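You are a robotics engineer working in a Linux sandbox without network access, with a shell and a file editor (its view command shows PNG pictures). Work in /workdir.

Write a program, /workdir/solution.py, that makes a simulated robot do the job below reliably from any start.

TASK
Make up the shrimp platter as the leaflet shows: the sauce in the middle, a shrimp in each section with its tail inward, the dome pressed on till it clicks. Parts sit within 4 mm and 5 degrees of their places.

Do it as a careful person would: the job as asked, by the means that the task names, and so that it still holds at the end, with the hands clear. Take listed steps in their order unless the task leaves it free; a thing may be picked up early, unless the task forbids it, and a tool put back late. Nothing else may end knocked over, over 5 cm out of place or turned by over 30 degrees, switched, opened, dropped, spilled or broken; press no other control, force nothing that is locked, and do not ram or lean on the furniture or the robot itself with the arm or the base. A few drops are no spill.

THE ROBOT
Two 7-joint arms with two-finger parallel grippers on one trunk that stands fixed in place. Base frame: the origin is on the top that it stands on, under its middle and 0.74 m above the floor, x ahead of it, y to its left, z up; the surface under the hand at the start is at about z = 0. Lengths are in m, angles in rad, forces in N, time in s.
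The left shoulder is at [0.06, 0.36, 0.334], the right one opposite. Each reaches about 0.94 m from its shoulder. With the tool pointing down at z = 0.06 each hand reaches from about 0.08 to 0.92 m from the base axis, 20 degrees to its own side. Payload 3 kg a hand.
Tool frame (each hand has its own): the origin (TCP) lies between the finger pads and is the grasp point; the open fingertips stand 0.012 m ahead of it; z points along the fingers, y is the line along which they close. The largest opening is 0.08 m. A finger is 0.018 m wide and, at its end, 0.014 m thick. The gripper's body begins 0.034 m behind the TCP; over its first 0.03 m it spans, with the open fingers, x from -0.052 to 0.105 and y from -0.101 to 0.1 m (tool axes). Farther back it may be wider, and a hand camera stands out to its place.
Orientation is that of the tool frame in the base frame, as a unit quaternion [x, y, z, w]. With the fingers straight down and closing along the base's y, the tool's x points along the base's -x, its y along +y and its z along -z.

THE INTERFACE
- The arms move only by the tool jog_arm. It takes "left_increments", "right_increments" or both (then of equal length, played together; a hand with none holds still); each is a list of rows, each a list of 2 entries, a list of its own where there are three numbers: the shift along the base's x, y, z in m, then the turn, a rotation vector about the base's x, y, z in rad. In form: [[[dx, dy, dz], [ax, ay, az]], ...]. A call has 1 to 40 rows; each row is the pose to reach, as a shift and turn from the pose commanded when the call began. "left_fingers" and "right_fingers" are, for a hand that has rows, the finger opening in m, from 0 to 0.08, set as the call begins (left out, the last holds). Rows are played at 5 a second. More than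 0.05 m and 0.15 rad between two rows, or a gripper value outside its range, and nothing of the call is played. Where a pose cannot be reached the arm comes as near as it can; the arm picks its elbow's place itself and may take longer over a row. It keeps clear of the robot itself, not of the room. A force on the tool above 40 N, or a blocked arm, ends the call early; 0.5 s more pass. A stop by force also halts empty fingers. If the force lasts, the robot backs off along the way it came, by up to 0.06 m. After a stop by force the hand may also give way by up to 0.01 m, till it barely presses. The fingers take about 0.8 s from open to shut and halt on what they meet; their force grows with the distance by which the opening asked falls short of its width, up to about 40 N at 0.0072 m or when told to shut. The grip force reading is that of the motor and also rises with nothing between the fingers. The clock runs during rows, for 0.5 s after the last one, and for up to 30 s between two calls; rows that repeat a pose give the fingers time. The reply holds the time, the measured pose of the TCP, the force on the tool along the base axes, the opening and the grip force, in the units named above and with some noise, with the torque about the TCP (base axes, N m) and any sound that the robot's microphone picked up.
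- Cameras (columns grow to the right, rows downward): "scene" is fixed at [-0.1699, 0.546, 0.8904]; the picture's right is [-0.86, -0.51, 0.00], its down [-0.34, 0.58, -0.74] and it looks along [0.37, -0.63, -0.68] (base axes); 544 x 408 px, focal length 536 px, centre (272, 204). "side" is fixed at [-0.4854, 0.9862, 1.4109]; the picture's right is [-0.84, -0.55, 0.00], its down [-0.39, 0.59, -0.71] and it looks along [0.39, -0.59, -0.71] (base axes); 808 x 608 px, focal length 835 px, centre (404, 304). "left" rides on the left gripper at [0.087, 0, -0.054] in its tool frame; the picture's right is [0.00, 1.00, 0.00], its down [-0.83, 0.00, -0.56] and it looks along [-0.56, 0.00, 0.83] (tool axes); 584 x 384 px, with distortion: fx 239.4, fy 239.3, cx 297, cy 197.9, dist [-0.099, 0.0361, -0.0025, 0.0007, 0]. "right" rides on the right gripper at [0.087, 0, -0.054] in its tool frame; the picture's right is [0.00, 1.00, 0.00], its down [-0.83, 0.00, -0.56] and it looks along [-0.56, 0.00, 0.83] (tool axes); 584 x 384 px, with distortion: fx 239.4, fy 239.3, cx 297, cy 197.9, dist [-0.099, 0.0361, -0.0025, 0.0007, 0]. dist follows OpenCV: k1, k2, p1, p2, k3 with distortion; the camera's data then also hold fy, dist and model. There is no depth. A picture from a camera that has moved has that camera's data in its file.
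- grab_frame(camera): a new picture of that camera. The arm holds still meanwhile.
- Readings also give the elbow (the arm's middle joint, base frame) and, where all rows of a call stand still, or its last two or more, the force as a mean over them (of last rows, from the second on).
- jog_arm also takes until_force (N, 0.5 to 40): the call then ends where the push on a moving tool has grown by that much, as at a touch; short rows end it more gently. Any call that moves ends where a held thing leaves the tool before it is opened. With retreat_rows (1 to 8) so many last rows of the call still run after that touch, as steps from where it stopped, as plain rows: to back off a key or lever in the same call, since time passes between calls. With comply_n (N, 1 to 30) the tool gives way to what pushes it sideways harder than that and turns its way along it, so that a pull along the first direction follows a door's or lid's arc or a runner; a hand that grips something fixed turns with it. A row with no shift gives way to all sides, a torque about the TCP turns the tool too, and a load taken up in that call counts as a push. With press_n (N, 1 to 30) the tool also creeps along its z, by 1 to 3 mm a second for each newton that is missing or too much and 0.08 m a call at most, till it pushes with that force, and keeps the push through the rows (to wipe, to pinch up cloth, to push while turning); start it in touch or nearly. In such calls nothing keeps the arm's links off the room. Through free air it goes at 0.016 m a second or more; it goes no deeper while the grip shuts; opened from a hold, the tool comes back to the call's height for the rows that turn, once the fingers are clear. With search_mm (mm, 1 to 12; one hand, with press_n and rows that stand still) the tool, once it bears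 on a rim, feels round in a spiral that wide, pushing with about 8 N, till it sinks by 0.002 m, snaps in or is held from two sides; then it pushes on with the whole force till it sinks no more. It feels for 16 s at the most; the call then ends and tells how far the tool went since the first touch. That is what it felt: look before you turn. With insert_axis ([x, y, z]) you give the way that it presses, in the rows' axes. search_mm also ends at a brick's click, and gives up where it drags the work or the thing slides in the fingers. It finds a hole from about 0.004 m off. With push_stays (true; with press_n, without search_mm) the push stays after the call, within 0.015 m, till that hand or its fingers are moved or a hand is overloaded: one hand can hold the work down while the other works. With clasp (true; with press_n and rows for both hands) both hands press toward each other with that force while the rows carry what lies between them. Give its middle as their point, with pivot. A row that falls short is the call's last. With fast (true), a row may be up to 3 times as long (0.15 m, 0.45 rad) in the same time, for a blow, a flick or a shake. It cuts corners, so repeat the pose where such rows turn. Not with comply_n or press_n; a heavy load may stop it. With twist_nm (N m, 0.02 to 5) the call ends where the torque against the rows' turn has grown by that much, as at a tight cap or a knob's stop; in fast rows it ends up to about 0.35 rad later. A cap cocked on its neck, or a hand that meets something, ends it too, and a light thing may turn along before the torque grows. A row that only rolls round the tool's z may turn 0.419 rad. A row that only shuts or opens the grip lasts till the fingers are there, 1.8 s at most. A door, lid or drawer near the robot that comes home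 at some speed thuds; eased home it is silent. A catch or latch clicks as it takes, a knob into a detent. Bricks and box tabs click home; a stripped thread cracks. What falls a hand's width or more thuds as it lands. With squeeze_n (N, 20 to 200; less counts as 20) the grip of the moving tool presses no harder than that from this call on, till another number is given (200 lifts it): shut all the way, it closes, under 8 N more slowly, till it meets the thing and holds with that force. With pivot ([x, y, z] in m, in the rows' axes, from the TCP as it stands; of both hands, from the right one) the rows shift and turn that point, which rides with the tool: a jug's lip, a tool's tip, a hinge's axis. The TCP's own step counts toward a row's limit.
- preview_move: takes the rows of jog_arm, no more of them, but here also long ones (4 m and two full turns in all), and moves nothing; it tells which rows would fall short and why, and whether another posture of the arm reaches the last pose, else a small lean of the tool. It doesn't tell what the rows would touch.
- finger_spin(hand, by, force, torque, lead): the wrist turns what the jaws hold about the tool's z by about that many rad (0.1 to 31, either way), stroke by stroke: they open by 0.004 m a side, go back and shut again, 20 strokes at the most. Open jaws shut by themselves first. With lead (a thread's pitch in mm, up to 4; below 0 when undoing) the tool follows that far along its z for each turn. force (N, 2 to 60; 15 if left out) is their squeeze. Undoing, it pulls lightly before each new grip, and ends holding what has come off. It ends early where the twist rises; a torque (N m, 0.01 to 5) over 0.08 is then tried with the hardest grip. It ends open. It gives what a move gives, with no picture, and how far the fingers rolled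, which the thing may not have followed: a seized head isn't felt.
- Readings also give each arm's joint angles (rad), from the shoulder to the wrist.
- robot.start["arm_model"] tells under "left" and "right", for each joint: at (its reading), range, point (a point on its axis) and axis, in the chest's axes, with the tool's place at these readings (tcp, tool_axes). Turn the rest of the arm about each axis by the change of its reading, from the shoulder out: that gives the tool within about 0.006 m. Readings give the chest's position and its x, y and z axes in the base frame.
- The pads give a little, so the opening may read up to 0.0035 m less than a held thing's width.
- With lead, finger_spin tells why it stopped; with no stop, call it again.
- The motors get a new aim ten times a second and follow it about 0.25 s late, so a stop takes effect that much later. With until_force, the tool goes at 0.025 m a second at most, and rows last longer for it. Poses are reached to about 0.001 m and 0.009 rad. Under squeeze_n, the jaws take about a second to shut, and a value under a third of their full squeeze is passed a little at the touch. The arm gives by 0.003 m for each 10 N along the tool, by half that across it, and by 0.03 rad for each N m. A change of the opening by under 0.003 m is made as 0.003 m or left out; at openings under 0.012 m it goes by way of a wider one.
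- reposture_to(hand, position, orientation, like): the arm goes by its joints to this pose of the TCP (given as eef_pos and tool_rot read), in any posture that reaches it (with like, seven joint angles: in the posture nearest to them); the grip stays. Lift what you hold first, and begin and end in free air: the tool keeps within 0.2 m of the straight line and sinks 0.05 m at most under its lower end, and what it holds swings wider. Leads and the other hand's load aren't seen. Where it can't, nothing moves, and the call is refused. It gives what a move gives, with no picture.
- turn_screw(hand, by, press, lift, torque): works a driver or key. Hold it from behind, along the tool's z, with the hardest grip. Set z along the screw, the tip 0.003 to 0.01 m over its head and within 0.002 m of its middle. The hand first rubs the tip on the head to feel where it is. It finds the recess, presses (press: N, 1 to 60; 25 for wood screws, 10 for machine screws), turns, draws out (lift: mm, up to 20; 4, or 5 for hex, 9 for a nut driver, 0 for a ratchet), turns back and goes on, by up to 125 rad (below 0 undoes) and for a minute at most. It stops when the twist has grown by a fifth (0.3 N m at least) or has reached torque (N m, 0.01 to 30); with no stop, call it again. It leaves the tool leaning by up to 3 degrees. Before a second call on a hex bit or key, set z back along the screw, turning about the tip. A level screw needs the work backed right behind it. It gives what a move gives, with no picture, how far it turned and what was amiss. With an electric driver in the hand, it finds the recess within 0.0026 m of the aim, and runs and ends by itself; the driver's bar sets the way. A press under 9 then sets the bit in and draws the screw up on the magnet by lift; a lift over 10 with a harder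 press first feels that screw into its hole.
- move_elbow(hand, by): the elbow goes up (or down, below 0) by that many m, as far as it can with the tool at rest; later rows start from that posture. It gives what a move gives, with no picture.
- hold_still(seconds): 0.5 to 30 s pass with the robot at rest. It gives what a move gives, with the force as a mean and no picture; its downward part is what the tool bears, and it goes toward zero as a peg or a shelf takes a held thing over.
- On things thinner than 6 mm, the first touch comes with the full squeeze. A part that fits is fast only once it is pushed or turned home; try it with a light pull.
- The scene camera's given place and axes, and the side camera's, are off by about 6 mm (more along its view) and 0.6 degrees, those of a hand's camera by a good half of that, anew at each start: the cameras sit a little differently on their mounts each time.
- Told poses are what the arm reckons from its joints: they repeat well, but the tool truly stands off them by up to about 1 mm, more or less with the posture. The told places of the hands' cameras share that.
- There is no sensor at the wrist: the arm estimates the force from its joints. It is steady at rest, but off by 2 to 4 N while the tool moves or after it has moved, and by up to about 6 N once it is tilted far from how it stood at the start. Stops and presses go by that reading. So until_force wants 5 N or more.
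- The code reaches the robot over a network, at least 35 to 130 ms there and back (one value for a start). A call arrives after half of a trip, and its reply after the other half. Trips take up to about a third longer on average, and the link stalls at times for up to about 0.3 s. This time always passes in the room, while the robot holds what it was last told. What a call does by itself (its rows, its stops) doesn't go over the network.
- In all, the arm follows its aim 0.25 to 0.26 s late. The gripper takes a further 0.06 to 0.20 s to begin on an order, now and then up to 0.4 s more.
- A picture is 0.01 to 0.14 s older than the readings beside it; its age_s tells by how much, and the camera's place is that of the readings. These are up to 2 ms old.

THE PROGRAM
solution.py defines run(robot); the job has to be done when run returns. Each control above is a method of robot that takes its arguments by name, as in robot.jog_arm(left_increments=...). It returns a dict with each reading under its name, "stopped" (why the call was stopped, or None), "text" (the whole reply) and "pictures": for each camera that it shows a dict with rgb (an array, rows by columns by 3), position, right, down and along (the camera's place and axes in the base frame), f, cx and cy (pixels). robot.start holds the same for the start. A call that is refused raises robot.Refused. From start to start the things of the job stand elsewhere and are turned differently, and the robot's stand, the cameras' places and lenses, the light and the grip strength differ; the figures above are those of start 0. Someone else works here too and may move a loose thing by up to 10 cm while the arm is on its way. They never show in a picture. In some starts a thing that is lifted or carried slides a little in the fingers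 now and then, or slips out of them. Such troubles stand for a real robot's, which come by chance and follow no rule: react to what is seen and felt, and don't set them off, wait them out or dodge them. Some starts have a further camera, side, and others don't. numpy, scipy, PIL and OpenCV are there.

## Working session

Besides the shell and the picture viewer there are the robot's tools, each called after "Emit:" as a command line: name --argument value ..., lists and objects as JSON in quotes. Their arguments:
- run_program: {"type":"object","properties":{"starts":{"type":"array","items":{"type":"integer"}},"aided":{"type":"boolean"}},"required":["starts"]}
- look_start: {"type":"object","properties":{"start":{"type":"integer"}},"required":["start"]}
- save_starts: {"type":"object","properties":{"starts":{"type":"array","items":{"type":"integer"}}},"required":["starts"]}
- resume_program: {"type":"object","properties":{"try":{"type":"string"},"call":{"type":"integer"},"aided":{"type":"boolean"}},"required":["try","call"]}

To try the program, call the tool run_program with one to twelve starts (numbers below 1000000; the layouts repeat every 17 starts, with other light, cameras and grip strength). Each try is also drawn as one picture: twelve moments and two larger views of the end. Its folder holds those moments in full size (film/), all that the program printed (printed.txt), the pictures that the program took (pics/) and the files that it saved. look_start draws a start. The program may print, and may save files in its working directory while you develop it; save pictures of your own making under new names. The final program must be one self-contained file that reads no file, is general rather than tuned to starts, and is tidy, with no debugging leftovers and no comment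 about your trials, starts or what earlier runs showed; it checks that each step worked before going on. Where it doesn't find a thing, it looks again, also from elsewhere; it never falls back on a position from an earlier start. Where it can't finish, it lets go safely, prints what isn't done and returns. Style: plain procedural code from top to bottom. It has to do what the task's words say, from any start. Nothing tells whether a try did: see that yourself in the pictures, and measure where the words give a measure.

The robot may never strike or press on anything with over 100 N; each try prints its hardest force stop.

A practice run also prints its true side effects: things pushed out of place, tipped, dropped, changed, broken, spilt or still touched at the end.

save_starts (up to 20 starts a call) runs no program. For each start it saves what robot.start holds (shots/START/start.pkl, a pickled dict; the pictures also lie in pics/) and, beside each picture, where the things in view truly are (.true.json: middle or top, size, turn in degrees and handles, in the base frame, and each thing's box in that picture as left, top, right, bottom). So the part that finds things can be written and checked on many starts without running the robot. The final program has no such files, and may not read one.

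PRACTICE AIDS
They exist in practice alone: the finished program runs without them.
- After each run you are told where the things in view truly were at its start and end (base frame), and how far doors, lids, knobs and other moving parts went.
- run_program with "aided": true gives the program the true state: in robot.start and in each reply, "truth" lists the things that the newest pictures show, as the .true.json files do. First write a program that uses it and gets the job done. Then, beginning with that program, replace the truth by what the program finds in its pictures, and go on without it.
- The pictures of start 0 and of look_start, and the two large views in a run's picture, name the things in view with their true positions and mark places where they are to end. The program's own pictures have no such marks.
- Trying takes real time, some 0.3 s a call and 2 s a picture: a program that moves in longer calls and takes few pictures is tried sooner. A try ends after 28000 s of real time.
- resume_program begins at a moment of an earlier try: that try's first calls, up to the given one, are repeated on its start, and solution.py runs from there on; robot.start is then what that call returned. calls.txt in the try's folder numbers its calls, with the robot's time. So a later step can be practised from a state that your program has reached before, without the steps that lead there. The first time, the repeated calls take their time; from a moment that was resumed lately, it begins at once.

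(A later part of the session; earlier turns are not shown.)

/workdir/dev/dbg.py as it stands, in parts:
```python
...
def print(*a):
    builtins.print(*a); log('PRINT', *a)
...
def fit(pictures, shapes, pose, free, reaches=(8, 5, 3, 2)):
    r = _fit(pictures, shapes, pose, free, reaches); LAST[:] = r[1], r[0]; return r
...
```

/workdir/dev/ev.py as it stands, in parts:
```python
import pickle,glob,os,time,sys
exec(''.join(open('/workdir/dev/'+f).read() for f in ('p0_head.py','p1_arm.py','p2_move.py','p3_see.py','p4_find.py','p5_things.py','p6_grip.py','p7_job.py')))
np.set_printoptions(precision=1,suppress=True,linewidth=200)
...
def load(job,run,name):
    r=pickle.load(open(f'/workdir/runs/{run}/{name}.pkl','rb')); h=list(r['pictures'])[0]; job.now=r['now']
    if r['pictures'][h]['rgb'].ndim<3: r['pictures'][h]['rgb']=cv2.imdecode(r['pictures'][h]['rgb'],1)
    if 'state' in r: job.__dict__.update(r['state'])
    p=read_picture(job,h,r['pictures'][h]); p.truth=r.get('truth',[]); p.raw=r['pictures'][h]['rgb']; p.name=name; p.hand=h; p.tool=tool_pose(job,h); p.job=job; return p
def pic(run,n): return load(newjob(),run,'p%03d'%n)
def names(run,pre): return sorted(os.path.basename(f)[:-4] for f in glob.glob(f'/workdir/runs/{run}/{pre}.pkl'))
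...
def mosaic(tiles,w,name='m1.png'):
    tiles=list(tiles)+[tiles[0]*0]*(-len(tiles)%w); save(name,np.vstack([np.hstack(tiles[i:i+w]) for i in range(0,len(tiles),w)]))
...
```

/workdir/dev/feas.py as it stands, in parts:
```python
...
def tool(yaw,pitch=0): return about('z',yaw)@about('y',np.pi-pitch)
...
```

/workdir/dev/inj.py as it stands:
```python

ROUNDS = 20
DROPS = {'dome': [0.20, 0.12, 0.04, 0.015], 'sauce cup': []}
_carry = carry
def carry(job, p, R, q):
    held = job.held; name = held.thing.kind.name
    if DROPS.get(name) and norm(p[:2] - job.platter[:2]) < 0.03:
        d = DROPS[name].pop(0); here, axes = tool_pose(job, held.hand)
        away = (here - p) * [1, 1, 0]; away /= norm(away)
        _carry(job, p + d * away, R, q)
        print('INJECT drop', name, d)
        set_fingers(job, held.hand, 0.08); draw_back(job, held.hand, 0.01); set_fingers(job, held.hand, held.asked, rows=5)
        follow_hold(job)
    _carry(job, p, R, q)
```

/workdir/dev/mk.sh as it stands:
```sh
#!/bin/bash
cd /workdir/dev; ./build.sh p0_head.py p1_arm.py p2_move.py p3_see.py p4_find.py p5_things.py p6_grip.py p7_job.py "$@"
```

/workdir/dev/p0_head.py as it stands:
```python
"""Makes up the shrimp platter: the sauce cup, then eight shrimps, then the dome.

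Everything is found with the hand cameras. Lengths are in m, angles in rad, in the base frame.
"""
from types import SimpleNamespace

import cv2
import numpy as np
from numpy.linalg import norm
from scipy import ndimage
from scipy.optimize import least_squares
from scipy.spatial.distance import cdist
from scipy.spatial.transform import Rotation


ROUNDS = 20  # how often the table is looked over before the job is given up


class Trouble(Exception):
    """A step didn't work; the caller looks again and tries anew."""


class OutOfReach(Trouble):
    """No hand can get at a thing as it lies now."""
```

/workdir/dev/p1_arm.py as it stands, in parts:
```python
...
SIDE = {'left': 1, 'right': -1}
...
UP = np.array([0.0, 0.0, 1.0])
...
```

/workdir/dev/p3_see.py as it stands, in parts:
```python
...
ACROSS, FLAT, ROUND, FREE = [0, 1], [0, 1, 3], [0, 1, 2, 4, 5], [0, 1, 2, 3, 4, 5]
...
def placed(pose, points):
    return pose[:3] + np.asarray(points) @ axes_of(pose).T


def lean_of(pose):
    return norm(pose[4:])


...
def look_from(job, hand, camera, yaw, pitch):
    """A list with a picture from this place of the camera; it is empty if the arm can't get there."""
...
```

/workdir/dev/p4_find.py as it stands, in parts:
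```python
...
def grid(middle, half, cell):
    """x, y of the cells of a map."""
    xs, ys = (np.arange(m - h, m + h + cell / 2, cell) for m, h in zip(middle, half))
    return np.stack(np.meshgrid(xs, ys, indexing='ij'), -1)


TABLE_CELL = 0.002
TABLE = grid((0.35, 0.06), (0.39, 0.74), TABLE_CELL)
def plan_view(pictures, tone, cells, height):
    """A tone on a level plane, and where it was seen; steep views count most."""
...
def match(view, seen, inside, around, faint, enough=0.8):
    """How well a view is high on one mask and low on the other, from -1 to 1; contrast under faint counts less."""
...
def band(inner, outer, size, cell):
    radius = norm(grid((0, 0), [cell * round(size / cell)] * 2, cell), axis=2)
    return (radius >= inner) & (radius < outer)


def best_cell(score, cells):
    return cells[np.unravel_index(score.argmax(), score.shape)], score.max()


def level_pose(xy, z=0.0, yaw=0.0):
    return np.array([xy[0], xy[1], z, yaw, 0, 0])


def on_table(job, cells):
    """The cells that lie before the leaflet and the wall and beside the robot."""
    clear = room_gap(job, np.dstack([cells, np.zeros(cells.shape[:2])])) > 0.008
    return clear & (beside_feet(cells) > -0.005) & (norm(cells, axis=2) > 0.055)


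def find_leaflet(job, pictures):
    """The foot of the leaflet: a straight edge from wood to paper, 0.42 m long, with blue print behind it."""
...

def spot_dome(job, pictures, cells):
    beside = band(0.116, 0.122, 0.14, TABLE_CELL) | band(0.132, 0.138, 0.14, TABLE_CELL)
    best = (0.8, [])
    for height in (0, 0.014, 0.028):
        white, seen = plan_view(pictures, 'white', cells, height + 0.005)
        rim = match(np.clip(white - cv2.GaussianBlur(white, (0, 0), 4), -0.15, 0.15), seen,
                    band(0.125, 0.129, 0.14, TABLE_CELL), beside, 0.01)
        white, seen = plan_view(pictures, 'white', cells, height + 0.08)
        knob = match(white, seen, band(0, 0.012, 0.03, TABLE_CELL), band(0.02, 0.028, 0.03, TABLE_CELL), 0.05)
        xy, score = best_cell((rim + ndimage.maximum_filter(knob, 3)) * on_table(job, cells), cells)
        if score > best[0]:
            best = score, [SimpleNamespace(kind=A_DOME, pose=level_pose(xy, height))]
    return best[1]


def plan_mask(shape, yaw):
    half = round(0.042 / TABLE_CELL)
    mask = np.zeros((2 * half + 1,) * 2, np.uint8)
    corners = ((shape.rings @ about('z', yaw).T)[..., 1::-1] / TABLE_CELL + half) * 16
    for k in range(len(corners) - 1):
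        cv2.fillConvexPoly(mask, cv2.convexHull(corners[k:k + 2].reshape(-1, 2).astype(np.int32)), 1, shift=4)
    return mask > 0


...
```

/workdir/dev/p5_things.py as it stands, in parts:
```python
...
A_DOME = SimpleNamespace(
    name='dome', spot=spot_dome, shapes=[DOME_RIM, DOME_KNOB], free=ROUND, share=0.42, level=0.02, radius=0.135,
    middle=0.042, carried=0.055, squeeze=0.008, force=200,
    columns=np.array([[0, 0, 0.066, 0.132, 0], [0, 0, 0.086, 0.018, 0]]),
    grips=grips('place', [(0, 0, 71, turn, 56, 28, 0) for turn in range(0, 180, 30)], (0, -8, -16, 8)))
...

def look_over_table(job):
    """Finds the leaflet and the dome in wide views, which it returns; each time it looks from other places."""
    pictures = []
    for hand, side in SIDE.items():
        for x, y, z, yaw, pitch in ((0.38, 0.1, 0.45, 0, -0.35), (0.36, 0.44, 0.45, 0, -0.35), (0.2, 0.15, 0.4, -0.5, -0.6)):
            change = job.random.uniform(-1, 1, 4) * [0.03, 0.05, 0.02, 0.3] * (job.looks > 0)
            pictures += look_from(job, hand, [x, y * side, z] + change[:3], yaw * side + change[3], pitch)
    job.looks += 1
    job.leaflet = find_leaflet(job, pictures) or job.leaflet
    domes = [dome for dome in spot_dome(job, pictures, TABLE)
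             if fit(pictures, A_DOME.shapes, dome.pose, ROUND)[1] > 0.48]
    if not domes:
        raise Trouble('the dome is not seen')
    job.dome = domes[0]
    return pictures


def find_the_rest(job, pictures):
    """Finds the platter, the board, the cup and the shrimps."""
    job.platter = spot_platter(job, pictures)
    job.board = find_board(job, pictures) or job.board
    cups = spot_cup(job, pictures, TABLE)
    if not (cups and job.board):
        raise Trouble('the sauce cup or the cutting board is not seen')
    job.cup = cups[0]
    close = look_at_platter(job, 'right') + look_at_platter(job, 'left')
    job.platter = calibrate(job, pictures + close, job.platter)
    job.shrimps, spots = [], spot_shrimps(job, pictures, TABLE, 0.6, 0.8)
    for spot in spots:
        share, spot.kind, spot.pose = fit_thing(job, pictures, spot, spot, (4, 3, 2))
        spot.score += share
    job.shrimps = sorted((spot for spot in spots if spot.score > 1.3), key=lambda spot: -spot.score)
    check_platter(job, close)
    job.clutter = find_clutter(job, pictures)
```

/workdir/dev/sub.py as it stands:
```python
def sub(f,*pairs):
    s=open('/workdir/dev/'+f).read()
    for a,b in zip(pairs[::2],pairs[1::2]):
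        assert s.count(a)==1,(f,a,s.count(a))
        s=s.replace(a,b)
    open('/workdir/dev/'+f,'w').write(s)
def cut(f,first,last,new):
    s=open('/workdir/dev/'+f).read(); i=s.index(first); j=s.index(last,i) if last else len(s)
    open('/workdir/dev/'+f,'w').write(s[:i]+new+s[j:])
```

Emit:
resume_program --try "041_start321" --call 330 --aided true

```text
start 321: the program ran to its end; ended at 1664 s after 685 calls; force stops 0; side effects: none; picture: runs/042_start321/film.png
truly, at the start (base frame, m): blue shrimp platter middle [0.347, 0.292, 0.012], turned -98.0 degrees; cocktail sauce cup middle [0.477, -0.097, 0.026], turned 34.0 degrees; cooked shrimp middle [0.269, 0.075, 0.016], turned -20.0 degrees; cooked shrimp middle [0.268, -0.008, 0.016], turned 20.0 degrees; cooked shrimp middle [0.216, -0.119, 0.016], turned -179.0 degrees; cooked shrimp middle [0.409, 0.091, 0.016], turned 177.0 degrees; cooked shrimp middle [0.358, -0.007, 0.016], turned 10.0 degrees; cooked shrimp middle [0.344, -0.104, 0.016], turned 12.0 degrees; cooked shrimp middle [0.485, 0.055, 0.016], turned -145.0 degrees; cooked shrimp middle [0.078, 0.107, 0.008], turned 38.0 degrees; clear platter dome middle [0.222, 0.591, 0.042], turned 89.0 degrees; shrimp platter leaflet middle [0.636, -0.108, 0.133], turned -90.0 degrees; blue cutting board middle [0.358, -0.01, 0.004], turned -90.0 degrees; chicken piece middle [0.367, -0.21, 0.02], turned -97.0 degrees; celery piece middle [0.306, -0.21, 0.017], turned -75.0 degrees; chicken piece middle [0.367, -0.271, 0.02], turned -70.0 degrees
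truly, at the end (base frame, m): blue shrimp platter middle [0.347, 0.292, 0.012], turned -98.0 degrees; cocktail sauce cup middle [0.348, 0.292, 0.025], turned 124.0 degrees; cooked shrimp middle [0.338, 0.207, 0.015], turned -98.0 degrees; cooked shrimp middle [0.402, 0.225, 0.015], turned -52.0 degrees; cooked shrimp middle [0.292, 0.361, 0.015], turned 125.0 degrees; cooked shrimp middle [0.358, 0.378, 0.015], turned 81.0 degrees; cooked shrimp middle [0.434, 0.283, 0.015], turned -8.0 degrees; cooked shrimp middle [0.279, 0.239, 0.015], turned -143.0 degrees; cooked shrimp middle [0.416, 0.346, 0.015], turned 37.0 degrees; cooked shrimp middle [0.261, 0.302, 0.015], turned 172.0 degrees; clear platter dome middle [0.347, 0.292, 0.056], turned 55.0 degrees; blue cutting board middle [0.358, -0.01, 0.004], turned -90.0 degrees
truly, parts that move: third window handle turns from 0 (shut) to 90 (open) degrees: 0 at the start, 0 to 0 on the way, 0 at the end; third window sash turns from 0 (shut) to 80 (open) degrees: 0 at the start, 0 to 0 on the way, 0 at the end; treat box lid flap turns from 90 (shut) to 0 (open) degrees: 0 at the start, 0 to 0 on the way, 0 at the end; treat box right lid wing turns from 90 (shut) to 0 (open) degrees: 0 at the start, 0 to 0 on the way, 0 at the end; small cooker dial turns from 0 (shut) to 180 (open) degrees: 0 at the start, 0 to 0 on the way, 0 at the end
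INJECT drop dome 0.2
the dome has slipped out of the fingers; looking again
the dome lies askew; looking again
the dome is not where it was seen; looking again
INJECT drop dome 0.12
the dome has slipped out of the fingers; looking again
the dome lies askew; looking again
INJECT drop dome 0.04
the dome has slipped out of the fingers; looking again
the dome is not where it was seen; looking again
the dome is not where it was seen; looking again
the dome lies askew; looking again
INJECT drop dome 0.015
the dome has slipped out of the fingers; looking again
the dome lies askew; looking again
The shrimp platter is made up and its dome has clicked home.
VERDICT  cup 1.0 z25 1.6/0/0 1.6/1/0 1.6/-2/0 0.9/-1/0 1.4/0/0 0.8/0/0 1.0/0/0 0.2/0/0 dome 0.0 z56
calls 685 pics 129 time 1664 cpu 240
```

```bash
cd /workdir/dev && W=150 ./lg 042_start321 50 700 "dome\|PRINT\|STOP" | cut -c1-135 | sed 's/yaw 0.0//; s/\[ 0. 0. 71.\] op 56//' | head -64 | tail -n +8
```

```text
[103] locate dome pic [19, 20] (0.279 0.470 0.012 y0.0 l5.9) moved 0.0 share 0.90 
[106] locate dome pic [21] (0.279 0.470 0.012 y0.0 l6.0) moved 0.1 share 0.92 err [ 0.3 -0.2 -0.9]  tilt 6 
[106] locate dome pic [19, 20, 21] (0.279 0.470 0.012 y0.0 l6.0) moved 0.1 share 0.91 
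[110] PRINT the dome lies askew
[166] choose dome (0.222 0.590 0.000 y0.0) left place  dir 150 pitch -16 cost 1.3 rise 0.0 [-0.2 -0.3 -0.8 2.8 -0.3 0
[171] locate dome pic [33] (0.222 0.590 0.000 y0.0) moved 0.0 share 0.11 err [-60. -22. 0.]  
[171] PRINT the dome is not where it was seen
[216] choose dome (0.284 0.612 0.000 y0.0) left place  dir 120 pitch -8 cost 0.7 rise 0.0 [-0.6 -0.2 -0.3 2.8 -0.1 0.
[220] locate dome pic [45] (0.281 0.612 0.000 y0.0) moved 2.2 share 0.72 err [-0.2 0.4 0. ]  
[223] locate dome pic [46] (0.281 0.612 0.000 y0.0) moved 0.1 share 0.62 err [-0.2 0.3 0. ]  
[234] PRINT INJECT drop dome 0.12
[237] PRINT the dome has slipped out of the fingers
[264] choose dome (0.334 0.404 0.000 y0.0) left place  dir 90 pitch -16 cost 1.3 rise 0.0 [-0.3 -0.2 0.2 2.9 0. 0.8 -
[271] locate dome pic [53] (0.332 0.388 0.020 y0.0 l9.6) moved 26.1 share 0.92 err [-0.1 -0.1 -1. ]  tilt 10 REL [-30.1 99.4] 0.
[271] choose dome (0.332 0.388 0.020 y0.0 l9.6) left place  dir 90 pitch -16 cost 1.3 rise 0.0 [ 0.1 -0.3 -0.3 2.8 0.
[275] locate dome pic [54] (0.333 0.388 0.020 y0.0 l9.8) moved 0.4 share 0.87 err [ 0.2 0.1 -0.9]  tilt 10 REL [-29.8 99.6] 0.0
[275] locate dome pic [53, 54] (0.333 0.388 0.020 y0.0 l9.7) moved 0.2 share 0.91 REL [-30. 99.5] 0.0
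[278] locate dome pic [55] (0.333 0.388 0.020 y0.0 l9.8) moved 0.3 share 0.90 err [-0.1 0.2 -1.2]  tilt 10 REL [-30.1 99.6] 0.0
[278] locate dome pic [53, 54, 55] (0.333 0.388 0.020 y0.0 l9.7) moved 0.2 share 0.90 REL [-30.1 99.5] 0.0
[282] PRINT the dome lies askew
[339] choose dome (0.284 0.612 0.000 y0.0) left place  dir 150 pitch -8 cost 0.7 rise 0.0 [-1. -0.2 0.1 2.8 0.1 0.7 0
[343] locate dome pic [67] (0.283 0.612 0.000 y0.0) moved 0.9 share 0.75 err [0.8 0.9 0. ]  
[346] locate dome pic [68] (0.283 0.612 0.000 y0.0) moved 0.1 share 0.63 err [0.8 0.9 0. ]  
[358] PRINT INJECT drop dome 0.04
[361] PRINT the dome has slipped out of the fingers
[388] choose dome (0.342 0.342 0.000 y0.0) left place  dir 90 pitch -16 cost 1.3 rise 0.0 [-0.4 -0.2 0.5 2.8 0.2 0.8 
[395] locate dome pic [75] (0.342 0.342 0.000 y0.0) moved 0.0 share 0.38 err [ 3. 1. -19.]  tilt 8 REL [-12.6 48.4] 0.0
[395] PRINT the dome is not where it was seen
[419] choose dome (0.342 0.340 0.000 y0.0) left place  dir 120 pitch -16 cost 1.3 rise 0.0 [ 0.3 -0.3 -0.3 2.9 0.1 0.
[426] locate dome pic [82] (0.342 0.340 0.000 y0.0) moved 0.0 share 0.34 err [ 3. -1. -19.]  tilt 8 REL [-12.3 46.4] 0.0
[426] PRINT the dome is not where it was seen
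[450] choose dome (0.342 0.340 0.000 y0.0) left place  dir 60 pitch -16 cost 1.3 rise 0.0 [-0.4 -0.3 0.6 2.9 0.1 0.8 
[457] locate dome pic [89] (0.340 0.335 0.018 y0.0 l8.5) moved 18.7 share 0.87 err [ 0.3 0. -1.5]  tilt 8 REL [-15.1 47.1] 0.0
[457] choose dome (0.340 0.335 0.018 y0.0 l8.5) left place  dir 90 pitch -16 cost 1.3 rise 0.0 [-0. -0.3 -0. 2.9 0.2 
[461] locate dome pic [90] (0.340 0.334 0.018 y0.0 l8.5) moved 0.1 share 0.89 err [ 0.2 -0.1 -1.5]  tilt 8 REL [-15.1 47. ] 0.0
[461] locate dome pic [89, 90] (0.340 0.334 0.018 y0.0 l8.5) moved 0.1 share 0.87 REL [-15.1 47. ] 0.0
[464] locate dome pic [91] (0.340 0.334 0.017 y0.0 l8.6) moved 0.3 share 0.92 err [ 0.3 -0.2 -1.5]  tilt 8 REL [-15. 46.8] 0.0
[464] locate dome pic [89, 90, 91] (0.340 0.334 0.018 y0.0 l8.5) moved 0.2 share 0.89 REL [-15.1 47. ] 0.0
[468] PRINT the dome lies askew
[526] choose dome (0.284 0.612 0.000 y0.0) left place  dir 180 pitch -8 cost 0.7 rise 0.0 [-0.7 -0.2 -0.2 2.8 0.1 0.6
[530] locate dome pic [103] (0.285 0.612 0.000 y0.0) moved 1.2 share 0.72 err [1.2 1. 0. ]  
[533] locate dome pic [104] (0.285 0.612 0.000 y0.0) moved 0.5 share 0.67 err [1.4 1.5 0. ]  
[546] PRINT INJECT drop dome 0.015
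[549] PRINT the dome has slipped out of the fingers
[575] choose dome (0.340 0.316 0.014 y0.0) left place  dir 90 pitch -16 cost 1.3 rise 0.0 [ 0.1 -0.3 0. 2.8 0. 0.9 0.
[582] locate dome pic [111] (0.339 0.313 0.017 y0.0 l8.2) moved 4.6 share 0.87 err [ 0.6 -0.5 -1. ]  tilt 8 REL [-14.7 24.3] 0.0
[582] choose dome (0.339 0.313 0.017 y0.0 l8.2) left place  dir 90 pitch -16 cost 1.3 rise 0.0 [-1. -0.7 1.2 2.8 0.9 
[586] locate dome pic [112] (0.339 0.313 0.017 y0.0 l8.4) moved 0.2 share 0.87 err [ 0.7 -0.5 -1. ]  tilt 8 REL [-14.6 24.4] 0.0
[586] locate dome pic [111, 112] (0.339 0.313 0.017 y0.0 l8.3) moved 0.1 share 0.87 REL [-14.7 24.4] 0.0
[589] locate dome pic [113] (0.339 0.313 0.017 y0.0 l8.4) moved 0.1 share 0.87 err [ 0.5 -0.4 -1. ]  tilt 8 REL [-14.8 24.4] 0.0
[589] locate dome pic [111, 112, 113] (0.339 0.313 0.017 y0.0 l8.3) moved 0.0 share 0.87 REL [-14.7 24.4] 0.0
[593] PRINT the dome lies askew
[653] choose dome (0.284 0.612 0.000 y0.0) left place  dir 90 pitch -8 cost 0.7 rise 0.0 [-0.1 -0.3 -0.8 2.8 -0.5 0.7
[658] locate dome pic [125] (0.284 0.613 0.000 y0.0) moved 1.1 share 0.64 err [0.6 1. 0. ]  
[661] locate dome pic [126] (0.284 0.613 0.000 y0.0) moved 0.4 share 0.61 err [0.2 1. 0. ]  
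[676] IH 127 dome shift 0.0 lean 0.1 share 0.99 gap 28.8 | before err [-0.1 0.2 -0.7]  | seen err [-0.1 0.2 -0.7] yaw 0.0
[680] STOP jog_arm 'snap' {'press_n': 26, 'insert_axis': [0, 0, -1]}
```

```bash
cd /workdir/dev && cat > /tmp/e.py <<'E'
import sys; sys.path.insert(0,'/workdir/dev')
from sub import *
sub('p5_things.py','''    domes = [dome for dome in spot_dome(job, pictures, TABLE)
             if fit(pictures, A_DOME.shapes, dome.pose, ROUND)[1] > 0.48]
    if not domes:
        raise Trouble('the dome is not seen')
    job.dome = domes[0]
    return pictures
''','''    for dome in spot_dome(job, pictures, TABLE):
        pose, share = fit(pictures, A_DOME.shapes, dome.pose, ROUND, (12, 8, 5, 3, 2))
        if share > 0.48:
            job.dome = SimpleNamespace(kind=A_DOME, pose=pose if lean_of(pose) > 0.04 else dome.pose)
            return pictures
    raise Trouble('the dome is not seen')
''')
E
python /tmp/e.py; cat > t1.py <<'E'
from ev import *
for run,last in (('042_start321',18),('042_start321',52),('042_start321',74),('042_start321',81),('042_start321',110),('042_start321',5),('041_start313',5),('041_start318',5),('040_start210',5),('040_start204',5),('040_start206',5)):
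    job=pic(run,last+1).job; W=[load(job,run,'p%03d'%k) for k in range(last-5,last+1)]
    o=[o for p in W for o in p.truth if 'dome' in o['name']][-1]
    for d in spot_dome(job,W,TABLE):
        out=[]
        for reaches in ((8,5,3,2),(12,8,5,3,2)):
            pose,s=fit(W,A_DOME.shapes,d.pose,ROUND,reaches); out.append('%.2f %s l%.1f'%(s,(placed(pose,.042*UP)-o['centre'])*1000,np.degrees(lean_of(pose))))
        print(run,last,o['tilt'],out,flush=True)
E
python t1.py; sed -i "s/^DROPS = .*/DROPS = {'sauce cup': [0.03, 0.015, 0.112, 0.125, 0.135, 0.12]}/" inj.py; cat >> inj.py <<'E'
ROUNDS = 10
def put_shrimps(job): raise RuntimeError('cup done')
E
./mk.sh dbg.py inj.py
```

```text
042_start321 18 6 ['0.86 [1.3 1.  0.1] l6.2', '0.86 [1.2 1.  0. ] l6.2']
042_start321 52 10 ['0.88 [ 0.6  0.7 -0.4] l9.8', '0.88 [ 0.6  0.7 -0.4] l9.8']
042_start321 74 8 ['0.82 [ 0.6  0.7 -0.7] l8.8', '0.82 [ 0.7  0.7 -0.7] l8.8']
042_start321 81 8 ['0.84 [ 0.8  0.7 -0.8] l8.7', '0.84 [ 0.7  0.7 -0.8] l8.7']
042_start321 110 8 ['0.89 [ 1.1  0.4 -0.3] l8.4', '0.89 [ 1.1  0.5 -0.2] l8.5']
042_start321 5 0 ['0.86 [-0.1  0.4  1.9] l1.5', '0.86 [-0.1  0.4  1.8] l1.5']
041_start313 5 0 ['0.76 [-3.   0.8 -1. ] l1.1', '0.76 [-3.   0.8 -1. ] l1.1']
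041_start318 5 0 ['0.82 [-0.8  2.3 -2.7] l0.8', '0.82 [-0.8  2.3 -2.7] l0.8']
040_start210 5 0 ['0.82 [ 4.6  3.1 -0.2] l0.7', '0.82 [ 4.6  3.1 -0.2] l0.7']
040_start204 5 0 ['0.72 [ 5.7  2.1 -2.1] l0.2', '0.72 [ 5.7  2.1 -2.1] l0.2']
040_start206 5 0 ['0.72 [-4.8 -1.9  7. ] l1.3', '0.72 [-4.8 -2.   7.1] l1.3']
```

Emit:
run_program --starts '[321]' --aided true

```text
start 321: the program ran to its end; ended at 487 s after 299 calls; force stops 0; side effects: none; picture: runs/043_start321/film.png
truly, at the start (base frame, m): blue shrimp platter middle [0.347, 0.292, 0.012], turned -98.0 degrees; cocktail sauce cup middle [0.477, -0.097, 0.026], turned 34.0 degrees; cooked shrimp middle [0.269, 0.075, 0.016], turned -20.0 degrees; cooked shrimp middle [0.268, -0.008, 0.016], turned 20.0 degrees; cooked shrimp middle [0.216, -0.119, 0.016], turned -179.0 degrees; cooked shrimp middle [0.409, 0.091, 0.016], turned 177.0 degrees; cooked shrimp middle [0.358, -0.007, 0.016], turned 10.0 degrees; cooked shrimp middle [0.344, -0.104, 0.016], turned 12.0 degrees; cooked shrimp middle [0.485, 0.055, 0.016], turned -145.0 degrees; cooked shrimp middle [0.078, 0.107, 0.008], turned 38.0 degrees; clear platter dome middle [0.222, 0.591, 0.042], turned 89.0 degrees; shrimp platter leaflet middle [0.636, -0.108, 0.133], turned -90.0 degrees; blue cutting board middle [0.358, -0.01, 0.004], turned -90.0 degrees; chicken piece middle [0.367, -0.21, 0.02], turned -97.0 degrees; celery piece middle [0.306, -0.21, 0.017], turned -75.0 degrees; chicken piece middle [0.367, -0.271, 0.02], turned -70.0 degrees
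truly, at the end (base frame, m): blue shrimp platter middle [0.347, 0.292, 0.012], turned -98.0 degrees; cocktail sauce cup middle [0.348, 0.292, 0.025], turned 32.0 degrees; cooked shrimp middle [0.269, 0.075, 0.016], turned -20.0 degrees; cooked shrimp middle [0.268, -0.008, 0.016], turned 20.0 degrees; cooked shrimp middle [0.216, -0.119, 0.016], turned -179.0 degrees; cooked shrimp middle [0.409, 0.091, 0.016], turned 177.0 degrees; cooked shrimp middle [0.358, -0.007, 0.016], turned 10.0 degrees; cooked shrimp middle [0.344, -0.104, 0.016], turned 12.0 degrees; cooked shrimp middle [0.485, 0.055, 0.016], turned -145.0 degrees; cooked shrimp middle [0.078, 0.107, 0.008], turned 38.0 degrees; clear platter dome middle [0.222, 0.591, 0.042], turned 89.0 degrees; blue cutting board middle [0.358, -0.01, 0.004], turned -90.0 degrees
INJECT drop sauce cup 0.03
the sauce cup has slipped out of the fingers; looking again
the dome is not seen; looking again
INJECT drop sauce cup 0.015
the sauce cup has slipped out of the fingers; looking again
the dome is not seen; looking again
the dome is not seen; looking again
the dome is not seen; looking again
Traceback (most recent call last):
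  File "solution.py", line 1701, in run
    try: _run(robot)
         ~~~~^^^^^^^
  File "solution.py", line 1573, in run
    make_up_platter(job)
    ~~~~~~~~~~~~~~~^^^^^
  File "solution.py", line 1560, in make_up_platter
    put_shrimps(job)
    ~~~~~~~~~~~^^^^^
  File "solution.py", line 1726, in put_shrimps
    def put_shrimps(job): raise RuntimeError('cup done')
                          ^^^^^^^^^^^^^^^^^^^^^^^^^^^^^^
RuntimeError: cup done

VERDICT  cup 1.0 z25 147.4/78/0 224.7/118/0 346.6/-81/25 133.2/-130/0 213.9/108/0 309.9/110/0 188.8/-92/0 240.1/-179/0 dome 324.1 z42
calls 299 pics 61 time 487 cpu 73
```

```bash
cd /workdir/dev && W=130 ./lg 043_start321 60 300 "PRINT\|PP \[.*,\|choose" | cut -c1-110; cat > t1.py <<'E'
from ev import *
run='043_start321'
N=len(names(run,'p0*')); hands=''.join(pic(run,k).hand[0]+('^' if pic(run,k).tool[0][2]>0.3 else '') +' ' for k in range(N)); print(hands)
E
python t1.py
```

```text
[68] PRINT INJECT drop sauce cup 0.03
[71] PRINT the sauce cup has slipped out of the fingers
[100] PRINT the dome is not seen
[146] choose sauce cup (0.357 0.262 0.020 y0.0) right place [ 0. 0. 20.] op 76 dir 140 pitch 0 cost 0.0 rise 0
[167] PRINT INJECT drop sauce cup 0.015
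[170] PRINT the sauce cup has slipped out of the fingers
[201] PRINT the dome is not seen
[227] PRINT the dome is not seen
[254] PRINT the dome is not seen
[299] PRINT Traceback (most recent call last):
[299] PRINT VERDICT cup 1.0 z25 147.4/78/0 224.7/118/0 346.6/-81/25 133.2/-130/0 213.9/108/0 309.9/110/0 188.8
[299] PRINT calls 299 pics 61 time 487 cpu 73
l^ l^ l^ r^ r^ r^ r r l l l r r l^ l^ l^ r^ r^ r l^ l^ l^ r^ r^ r r r l l l r r l^ l^ l r^ r^ r l^ l^ l r^ r^ r^ l^ l^ l^ r^ r^ r l^ l^ l^ r^ r^ r^ r r l l l 
```

```bash
cd /workdir/dev && cat > t1.py <<'E'
from ev import *
run='043_start321'; T=[]
for first in (0,13,19,32,38,44,50):
    job=pic(run,first+5).job; W=[load(job,run,'p%03d'%k) for k in range(first,first+6)]
    white,seen=plan_view(W,'white',TABLE,0.005); ring=abs(norm(TABLE-[0.222,0.591],axis=2)-0.13)<0.005
    d=spot_dome(job,W,TABLE); print(first,'seen %.2f'%seen[ring].mean(),[(x.pose[:3]*1000, round(fit(W,A_DOME.shapes,x.pose,ROUND,(12,8,5,3,2))[1],2)) for x in d],'true fit %.2f'%fit(W,A_DOME.shapes,level_pose([.222,.591]),ROUND)[1])
    if first in (0,13,32,38): T.append(W[1].raw)
mosaic(T,2)
E
python t1.py
```

```text
0 seen 1.00 [(array([222., 590.,   0.]), np.float64(0.87))] true fit 0.87
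13 seen 0.70 [(array([352., 300.,  28.]), np.float64(0.36))] true fit 0.91
19 seen 1.00 [(array([222., 592.,   0.]), np.float64(0.91))] true fit 0.92
32 seen 0.72 [(array([ 350., -300.,   28.]), np.float64(0.21))] true fit 0.90
38 seen 0.95 [(array([346., 286.,   0.]), np.float64(0.37))] true fit 0.91
44 seen 0.77 [(array([ 350., -300.,   28.]), np.float64(0.2))] true fit 0.92
50 seen 0.89 [(array([222., 592.,   0.]), np.float64(0.9))] true fit 0.91
```

View /workdir/dev/m1.png

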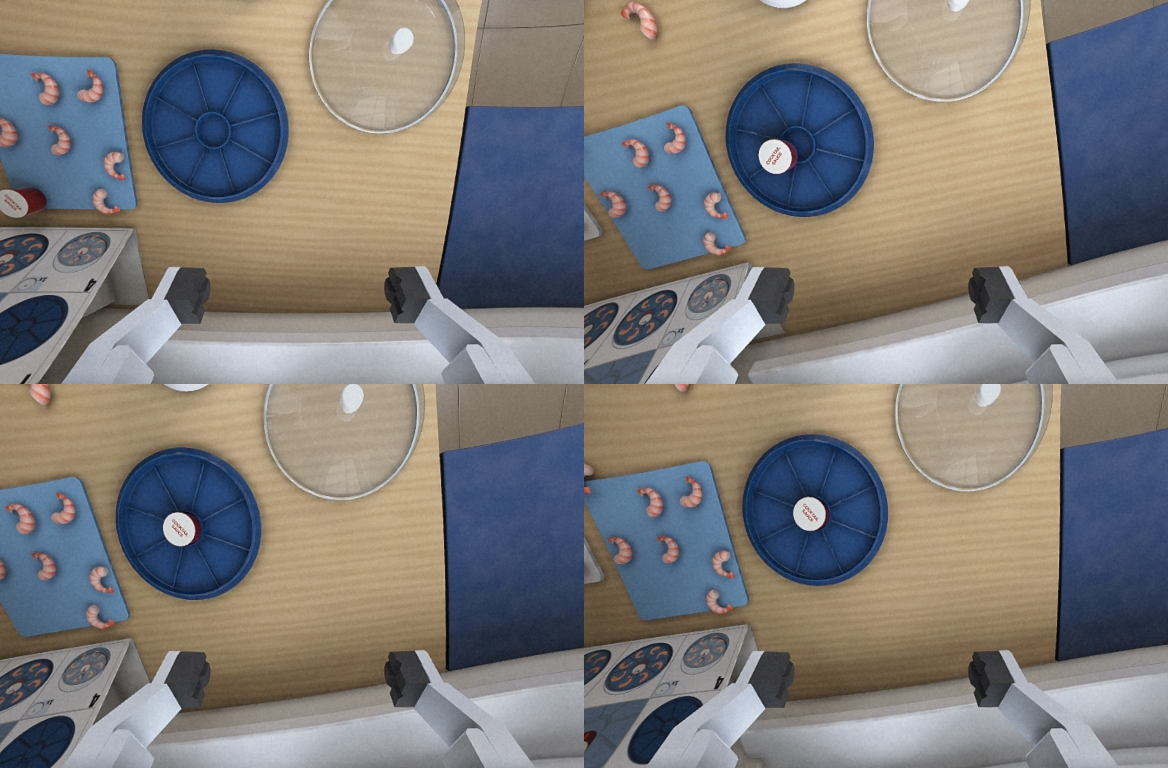

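```bash
cd /workdir/dev && cat > /tmp/e.py <<'E'
import sys; sys.path.insert(0,'/workdir/dev')
from sub import *
cut('p4_find.py','def spot_dome','def plan_mask','''def spot_dome(job, pictures, cells):
    """What looks most like the dome's rim and knob, on the table and at two heights over it."""
    beside = band(0.116, 0.122, 0.14, TABLE_CELL) | band(0.132, 0.138, 0.14, TABLE_CELL)
    found = []
    for height in (0, 0.014, 0.028):
        white, seen = plan_view(pictures, 'white', cells, height + 0.005)
        rim = match(np.clip(white - cv2.GaussianBlur(white, (0, 0), 4), -0.15, 0.15), seen,
                    band(0.125, 0.129, 0.14, TABLE_CELL), beside, 0.01, 0.5)
        white, seen = plan_view(pictures, 'white', cells, height + 0.08)
        knob = match(white, seen, band(0, 0.012, 0.03, TABLE_CELL), band(0.02, 0.028, 0.03, TABLE_CELL), 0.05, 0.5)
        xy, score = best_cell((rim + ndimage.maximum_filter(knob, 3)) * on_table(job, cells), cells)
        if score > 0.8:
            found.append(SimpleNamespace(kind=A_DOME, pose=level_pose(xy, height)))
    return found


''')
cut('p5_things.py','def look_over_table','def find_the_rest','''def look_over_table(job):
    """Finds the leaflet and the dome in wide views, which it returns; each time it looks from other places."""
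    views = (0.38, 0.1, 0.45, 0, -0.35), (0.34, 0.46, 0.45, 0, -0.35), (0.2, 0.15, 0.4, -0.5, -0.6)
    pictures = []
    for hand, side in SIDE.items():
        for x, y, z, yaw, pitch in views:
            change = job.random.uniform(-1, 1, 4) * [0.03, 0.05, 0.02, 0.25] * (job.looks > 0)
            pictures += look_from(job, hand, [x, y * side, z] + change[:3], yaw * side + change[3], pitch)
    job.looks += 1
    job.leaflet = find_leaflet(job, pictures) or job.leaflet
    guesses = spot_dome(job, pictures, TABLE) + [job.dome] * (job.dome is not None)
    pose, share = max((fit(pictures, A_DOME.shapes, guess.pose, ROUND) for guess in guesses),
                      key=lambda entry: entry[1], default=(None, 0))
    if share < 0.48:
        raise Trouble('the dome is not seen')
    on_the_table = lean_of(pose) < 0.04 and pose[2] < 0.01
    job.dome = SimpleNamespace(kind=A_DOME, pose=level_pose(pose) if on_the_table else pose)
    return pictures


''')
E
python /tmp/e.py; cat > t1.py <<'E'
from ev import *
import re
def go(run,first):
    job=pic(run,first+5).job; W=[load(job,run,'p%03d'%k) for k in range(first,first+6)]
    o=[o for p in W for o in p.truth if 'dome' in o['name']]
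    out=[]
    for x in spot_dome(job,W,TABLE):
        p,s=fit(W,A_DOME.shapes,x.pose,ROUND); out.append('%.2f/%.0f'%(s,norm(placed(p,.042*UP)-o[-1]['centre'])*1000 if o else -1))
    print(run[4:],first,*out,end=' | ',flush=True)
for first in (0,13,19,32,38,44,50): go('043_start321',first)
for r in sorted(glob.glob('/workdir/runs/04[01]_*')): go(r.split('/')[-1],0)
a=pic('042_start321',33); cells=grid((0.222,0.59),[0.245]*2,TABLE_CELL)
print([(x.pose[:3]*1000,fit([a],A_DOME.shapes,x.pose,ROUND,(12,8,5,3,2))[1]) for x in spot_dome(a.job,[a],cells)])
E
python t1.py; sed -i "s/^DROPS = .*/DROPS = {'sauce cup': [0.112, 0.125, 0.135, 0.12, 0.128]}/" inj.py; ./mk.sh dbg.py inj.py
```

```text
start321 0 0.87/2 0.87/2 0.87/2 | start321 13 0.89/3 0.90/3 0.42/1207 | start321 19 0.92/3 0.92/3 0.92/3 | start321 32 0.89/3 0.91/3 0.91/3 | start321 38 0.92/3 0.92/3 0.91/3 | start321 44 0.93/3 0.92/3 0.92/3 | start321 50 0.90/2 0.91/2 0.90/2 | start204 0 0.72/6 0.72/6 0.57/5 | start206 0 0.72/9 0.72/9 0.72/9 | start207 0 0.81/2 0.81/3 0.81/2 | start208 0 0.91/6 0.91/6 0.90/6 | start209 0 0.77/4 0.77/4 0.33/299 | start210 0 0.82/6 0.82/6 0.83/6 | start313 0 0.76/3 0.77/3 0.77/3 | start314 0 0.79/9 0.80/9 0.81/9 | start317 0 0.92/2 0.92/2 0.91/2 | start318 0 0.82/4 0.82/4 0.22/302 | start320 0 0.80/4 0.80/4 0.81/4 | start321 0 0.87/2 0.87/2 0.87/2 | [(array([281., 613.,   0.]), np.float64(0.8768472906403941)), (array([269., 607.,  14.]), np.float64(0.8768472906403941)), (array([261., 595.,  28.]), np.float64(0.21777777777777776))]
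```

Emit:
run_program --starts '[321]' --aided true

```text
start 321: the program ran to its end; ended at 1053 s after 584 calls; force stops 1, the hardest at 40 N; side effects: none; picture: runs/044_start321/film.png
truly, at the start (base frame, m): blue shrimp platter middle [0.347, 0.292, 0.012], turned -98.0 degrees; cocktail sauce cup middle [0.477, -0.097, 0.026], turned 34.0 degrees; cooked shrimp middle [0.269, 0.075, 0.016], turned -20.0 degrees; cooked shrimp middle [0.268, -0.008, 0.016], turned 20.0 degrees; cooked shrimp middle [0.216, -0.119, 0.016], turned -179.0 degrees; cooked shrimp middle [0.409, 0.091, 0.016], turned 177.0 degrees; cooked shrimp middle [0.358, -0.007, 0.016], turned 10.0 degrees; cooked shrimp middle [0.344, -0.104, 0.016], turned 12.0 degrees; cooked shrimp middle [0.485, 0.055, 0.016], turned -145.0 degrees; cooked shrimp middle [0.078, 0.107, 0.008], turned 38.0 degrees; clear platter dome middle [0.222, 0.591, 0.042], turned 89.0 degrees; shrimp platter leaflet middle [0.636, -0.108, 0.133], turned -90.0 degrees; blue cutting board middle [0.358, -0.01, 0.004], turned -90.0 degrees; chicken piece middle [0.367, -0.21, 0.02], turned -97.0 degrees; celery piece middle [0.306, -0.21, 0.017], turned -75.0 degrees; chicken piece middle [0.367, -0.271, 0.02], turned -70.0 degrees
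truly, at the end (base frame, m): blue shrimp platter middle [0.435, 0.311, 0.012], turned -103.0 degrees; cocktail sauce cup middle [0.501, 0.156, 0.026], turned -154.0 degrees; cooked shrimp middle [0.269, 0.075, 0.016], turned -20.0 degrees; cooked shrimp middle [0.268, -0.008, 0.016], turned 20.0 degrees; cooked shrimp middle [0.216, -0.119, 0.016], turned -179.0 degrees; cooked shrimp middle [0.409, 0.091, 0.016], turned 177.0 degrees; cooked shrimp middle [0.358, -0.007, 0.016], turned 10.0 degrees; cooked shrimp middle [0.344, -0.104, 0.016], turned 12.0 degrees; cooked shrimp middle [0.485, 0.055, 0.016], turned -145.0 degrees; cooked shrimp middle [0.078, 0.107, 0.008], turned 38.0 degrees; clear platter dome middle [0.222, 0.591, 0.042], turned 89.0 degrees; blue cutting board middle [0.358, -0.01, 0.004], turned -90.0 degrees; shrimp platter leaflet middle [0.636, -0.108, 0.133], turned -90.0 degrees; chicken piece middle [0.367, -0.21, 0.02], turned -97.0 degrees; celery piece middle [0.306, -0.21, 0.017], turned -75.0 degrees; chicken piece middle [0.367, -0.271, 0.02], turned -70.0 degrees
truly, parts that move: small cooker dial turns from 0 (shut) to 180 (open) degrees: 0 at the start, 0 to 0 on the way, 0 at the end
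INJECT drop sauce cup 0.112
the sauce cup has slipped out of the fingers; looking again
INJECT drop sauce cup 0.125
the sauce cup has slipped out of the fingers; looking again
the sauce cup is not where it was seen; looking again
the sauce cup is not where it was seen; looking again
the sauce cup is not where it was seen; looking again
stopped (right hand): the force on the tool passed its limit at 40 N (the readings are from after the stop); the commanded pose is now the measured one; looking again
the sauce cup is not where it was seen; looking again
the sauce cup is not where it was seen; looking again
the sauce cup is not where it was seen; looking again
the sauce cup is not where it was seen; looking again
Not done: the sauce cup is not in the middle; 8 of the sections lack a shrimp that lies right; the dome is not pressed home
VERDICT  cup 168.5 z26 211.8/83/0 277.7/123/0 399.6/-76/25 135.3/-80/0 240.5/113/0 338.1/115/0 183.6/-87/0 324.7/-174/0 dome 351.8 z42
calls 584 pics 121 time 1053 cpu 186
```

```bash
cd /workdir/dev && W=150 ./lg 044_start321 130 420 "cup\|PRINT\|STOP\|found\|feel" | cut -c1-150 | sed 's/yaw 0.0//' | head -40
```

```text
[130] locate sauce cup pic [24] (0.481 0.223 0.016 y0.0 l22.0) moved 2.0 share 1.00 err [ 1.4 -0.7 0.6]  tilt 22 REL [ 59.5 -70.8] 0.0
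[133] locate sauce cup pic [25] (0.481 0.223 0.016 y0.0 l22.1) moved 0.2 share 1.00 err [ 1.4 -0.7 0.4]  tilt 22 REL [ 59.5 -70.8] 0.0
[133] locate sauce cup pic [24, 25] (0.481 0.223 0.016 y0.0 l22.1) moved 0.0 share 1.00 REL [ 59.5 -70.8] 0.0
[136] feel 0.4 [ 0.2 -0.4 -0.2] z 43.3 F [-2.9 -0.8 4.1]
[143] PRINT INJECT drop sauce cup 0.125
[146] PRINT the sauce cup has slipped out of the fingers
[194] found 8 upturned 0 platter (0.436 0.311 0.000 y-12.7) board [358. -10.] [276. 252.] mount [-0.1 -0.4 -0.6 0.5 1.2 2.4] [-1.4 -0.5 -4.8 1.3 -0.6 
[194] choose sauce cup (0.554 -0.598 0.006 y0.0) right place [ 0. 0. 20.] op 76 dir 60 pitch 0 cost 0.0 rise 0.0 [-0.4 0.4 -0. 2.2 0. 0.5 0.1]
[201] locate sauce cup pic [37] (0.554 -0.598 0.006 y0.0) moved 0.0 share 0.28 err [ 53. -754. -2.]  tilt 83 
[201] PRINT the sauce cup is not where it was seen
[249] found 8 upturned 0 platter (0.436 0.311 0.000 y-12.7) board [358. -9.] [254. 276.] mount [-0.1 -0.3 -0.5 0.8 1.3 2.4] [-1.6 -0.5 -5. 1.6 0.1 0.3
[249] choose sauce cup (0.556 -0.598 0.006 y0.0) right place [ 0. 0. 20.] op 76 dir 80 pitch 0 cost 0.0 rise 0.0 [-0.5 0.4 0. 2.2 -0. 0.5 -0.3]
[256] locate sauce cup pic [49] (0.556 -0.598 0.006 y0.0) moved 0.0 share 0.31 err [ 55. -754. -2.]  tilt 83 
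[256] PRINT the sauce cup is not where it was seen
[307] found 8 upturned 0 platter (0.436 0.311 0.000 y-12.7) board [358. -10.] [252. 276.] mount [ 0.1 -0.7 -0.5 -0.4 0.8 1.8] [-1.4 -0.6 -4.7 1.3 -0.6
[307] choose sauce cup (0.556 -0.596 0.006 y0.0) right place [ 0. 0. 20.] op 76 dir 40 pitch 0 cost 0.0 rise 0.0 [-0.5 0.4 0. 2.2 -0. 0.5 0.4]
[314] locate sauce cup pic [61] (0.556 -0.596 0.006 y0.0) moved 0.0 share 0.26 err [ 55. -752. -2.]  tilt 83 
[314] PRINT the sauce cup is not where it was seen
[364] found 8 upturned 0 platter (0.436 0.311 0.000 y-12.7) board [358. -10.] [252. 276.] mount [-0.1 -0.6 -0.6 -0.1 1.2 2.8] [-1.8 -0.4 -4.8 1.9 1.1 
[364] choose sauce cup (0.554 -0.598 0.006 y0.0) right place [ 0. 0. 20.] op 76 dir -140 pitch 0 cost 0.0 rise 0.0 [-0.4 0.4 -0. 2.2 0. 0.5 -2.7]
[368] STOP reposture_to stopped (right hand): the force on the tool passed its limit at 40 N (the readin '' {'hand': 'right'}
[368] PRINT stopped (right hand): the force on the tool passed its limit at 40 N 
[415] found 8 upturned 0 platter (0.435 0.311 0.000 y-12.7) board [358. -10.] [252. 276.] mount [-0.2 -0.3 -0.6 0.9 1.3 2. ] [-1.5 -0.7 -4.9 1.3 -0.4 
[415] choose sauce cup (0.472 0.066 0.006 y0.0) left place [ 0. 0. 20.] op 76 dir 60 pitch 0 cost 0.0 rise 0.0 [ 0.6 0.3 -0. 2.4 0. 0.5 0.1]
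[419] locate sauce cup pic [84] (0.472 0.066 0.006 y0.0) moved 0.0 share 0.36 err [-29. -90. -2.]  tilt 83 
[419] PRINT the sauce cup is not where it was seen
```

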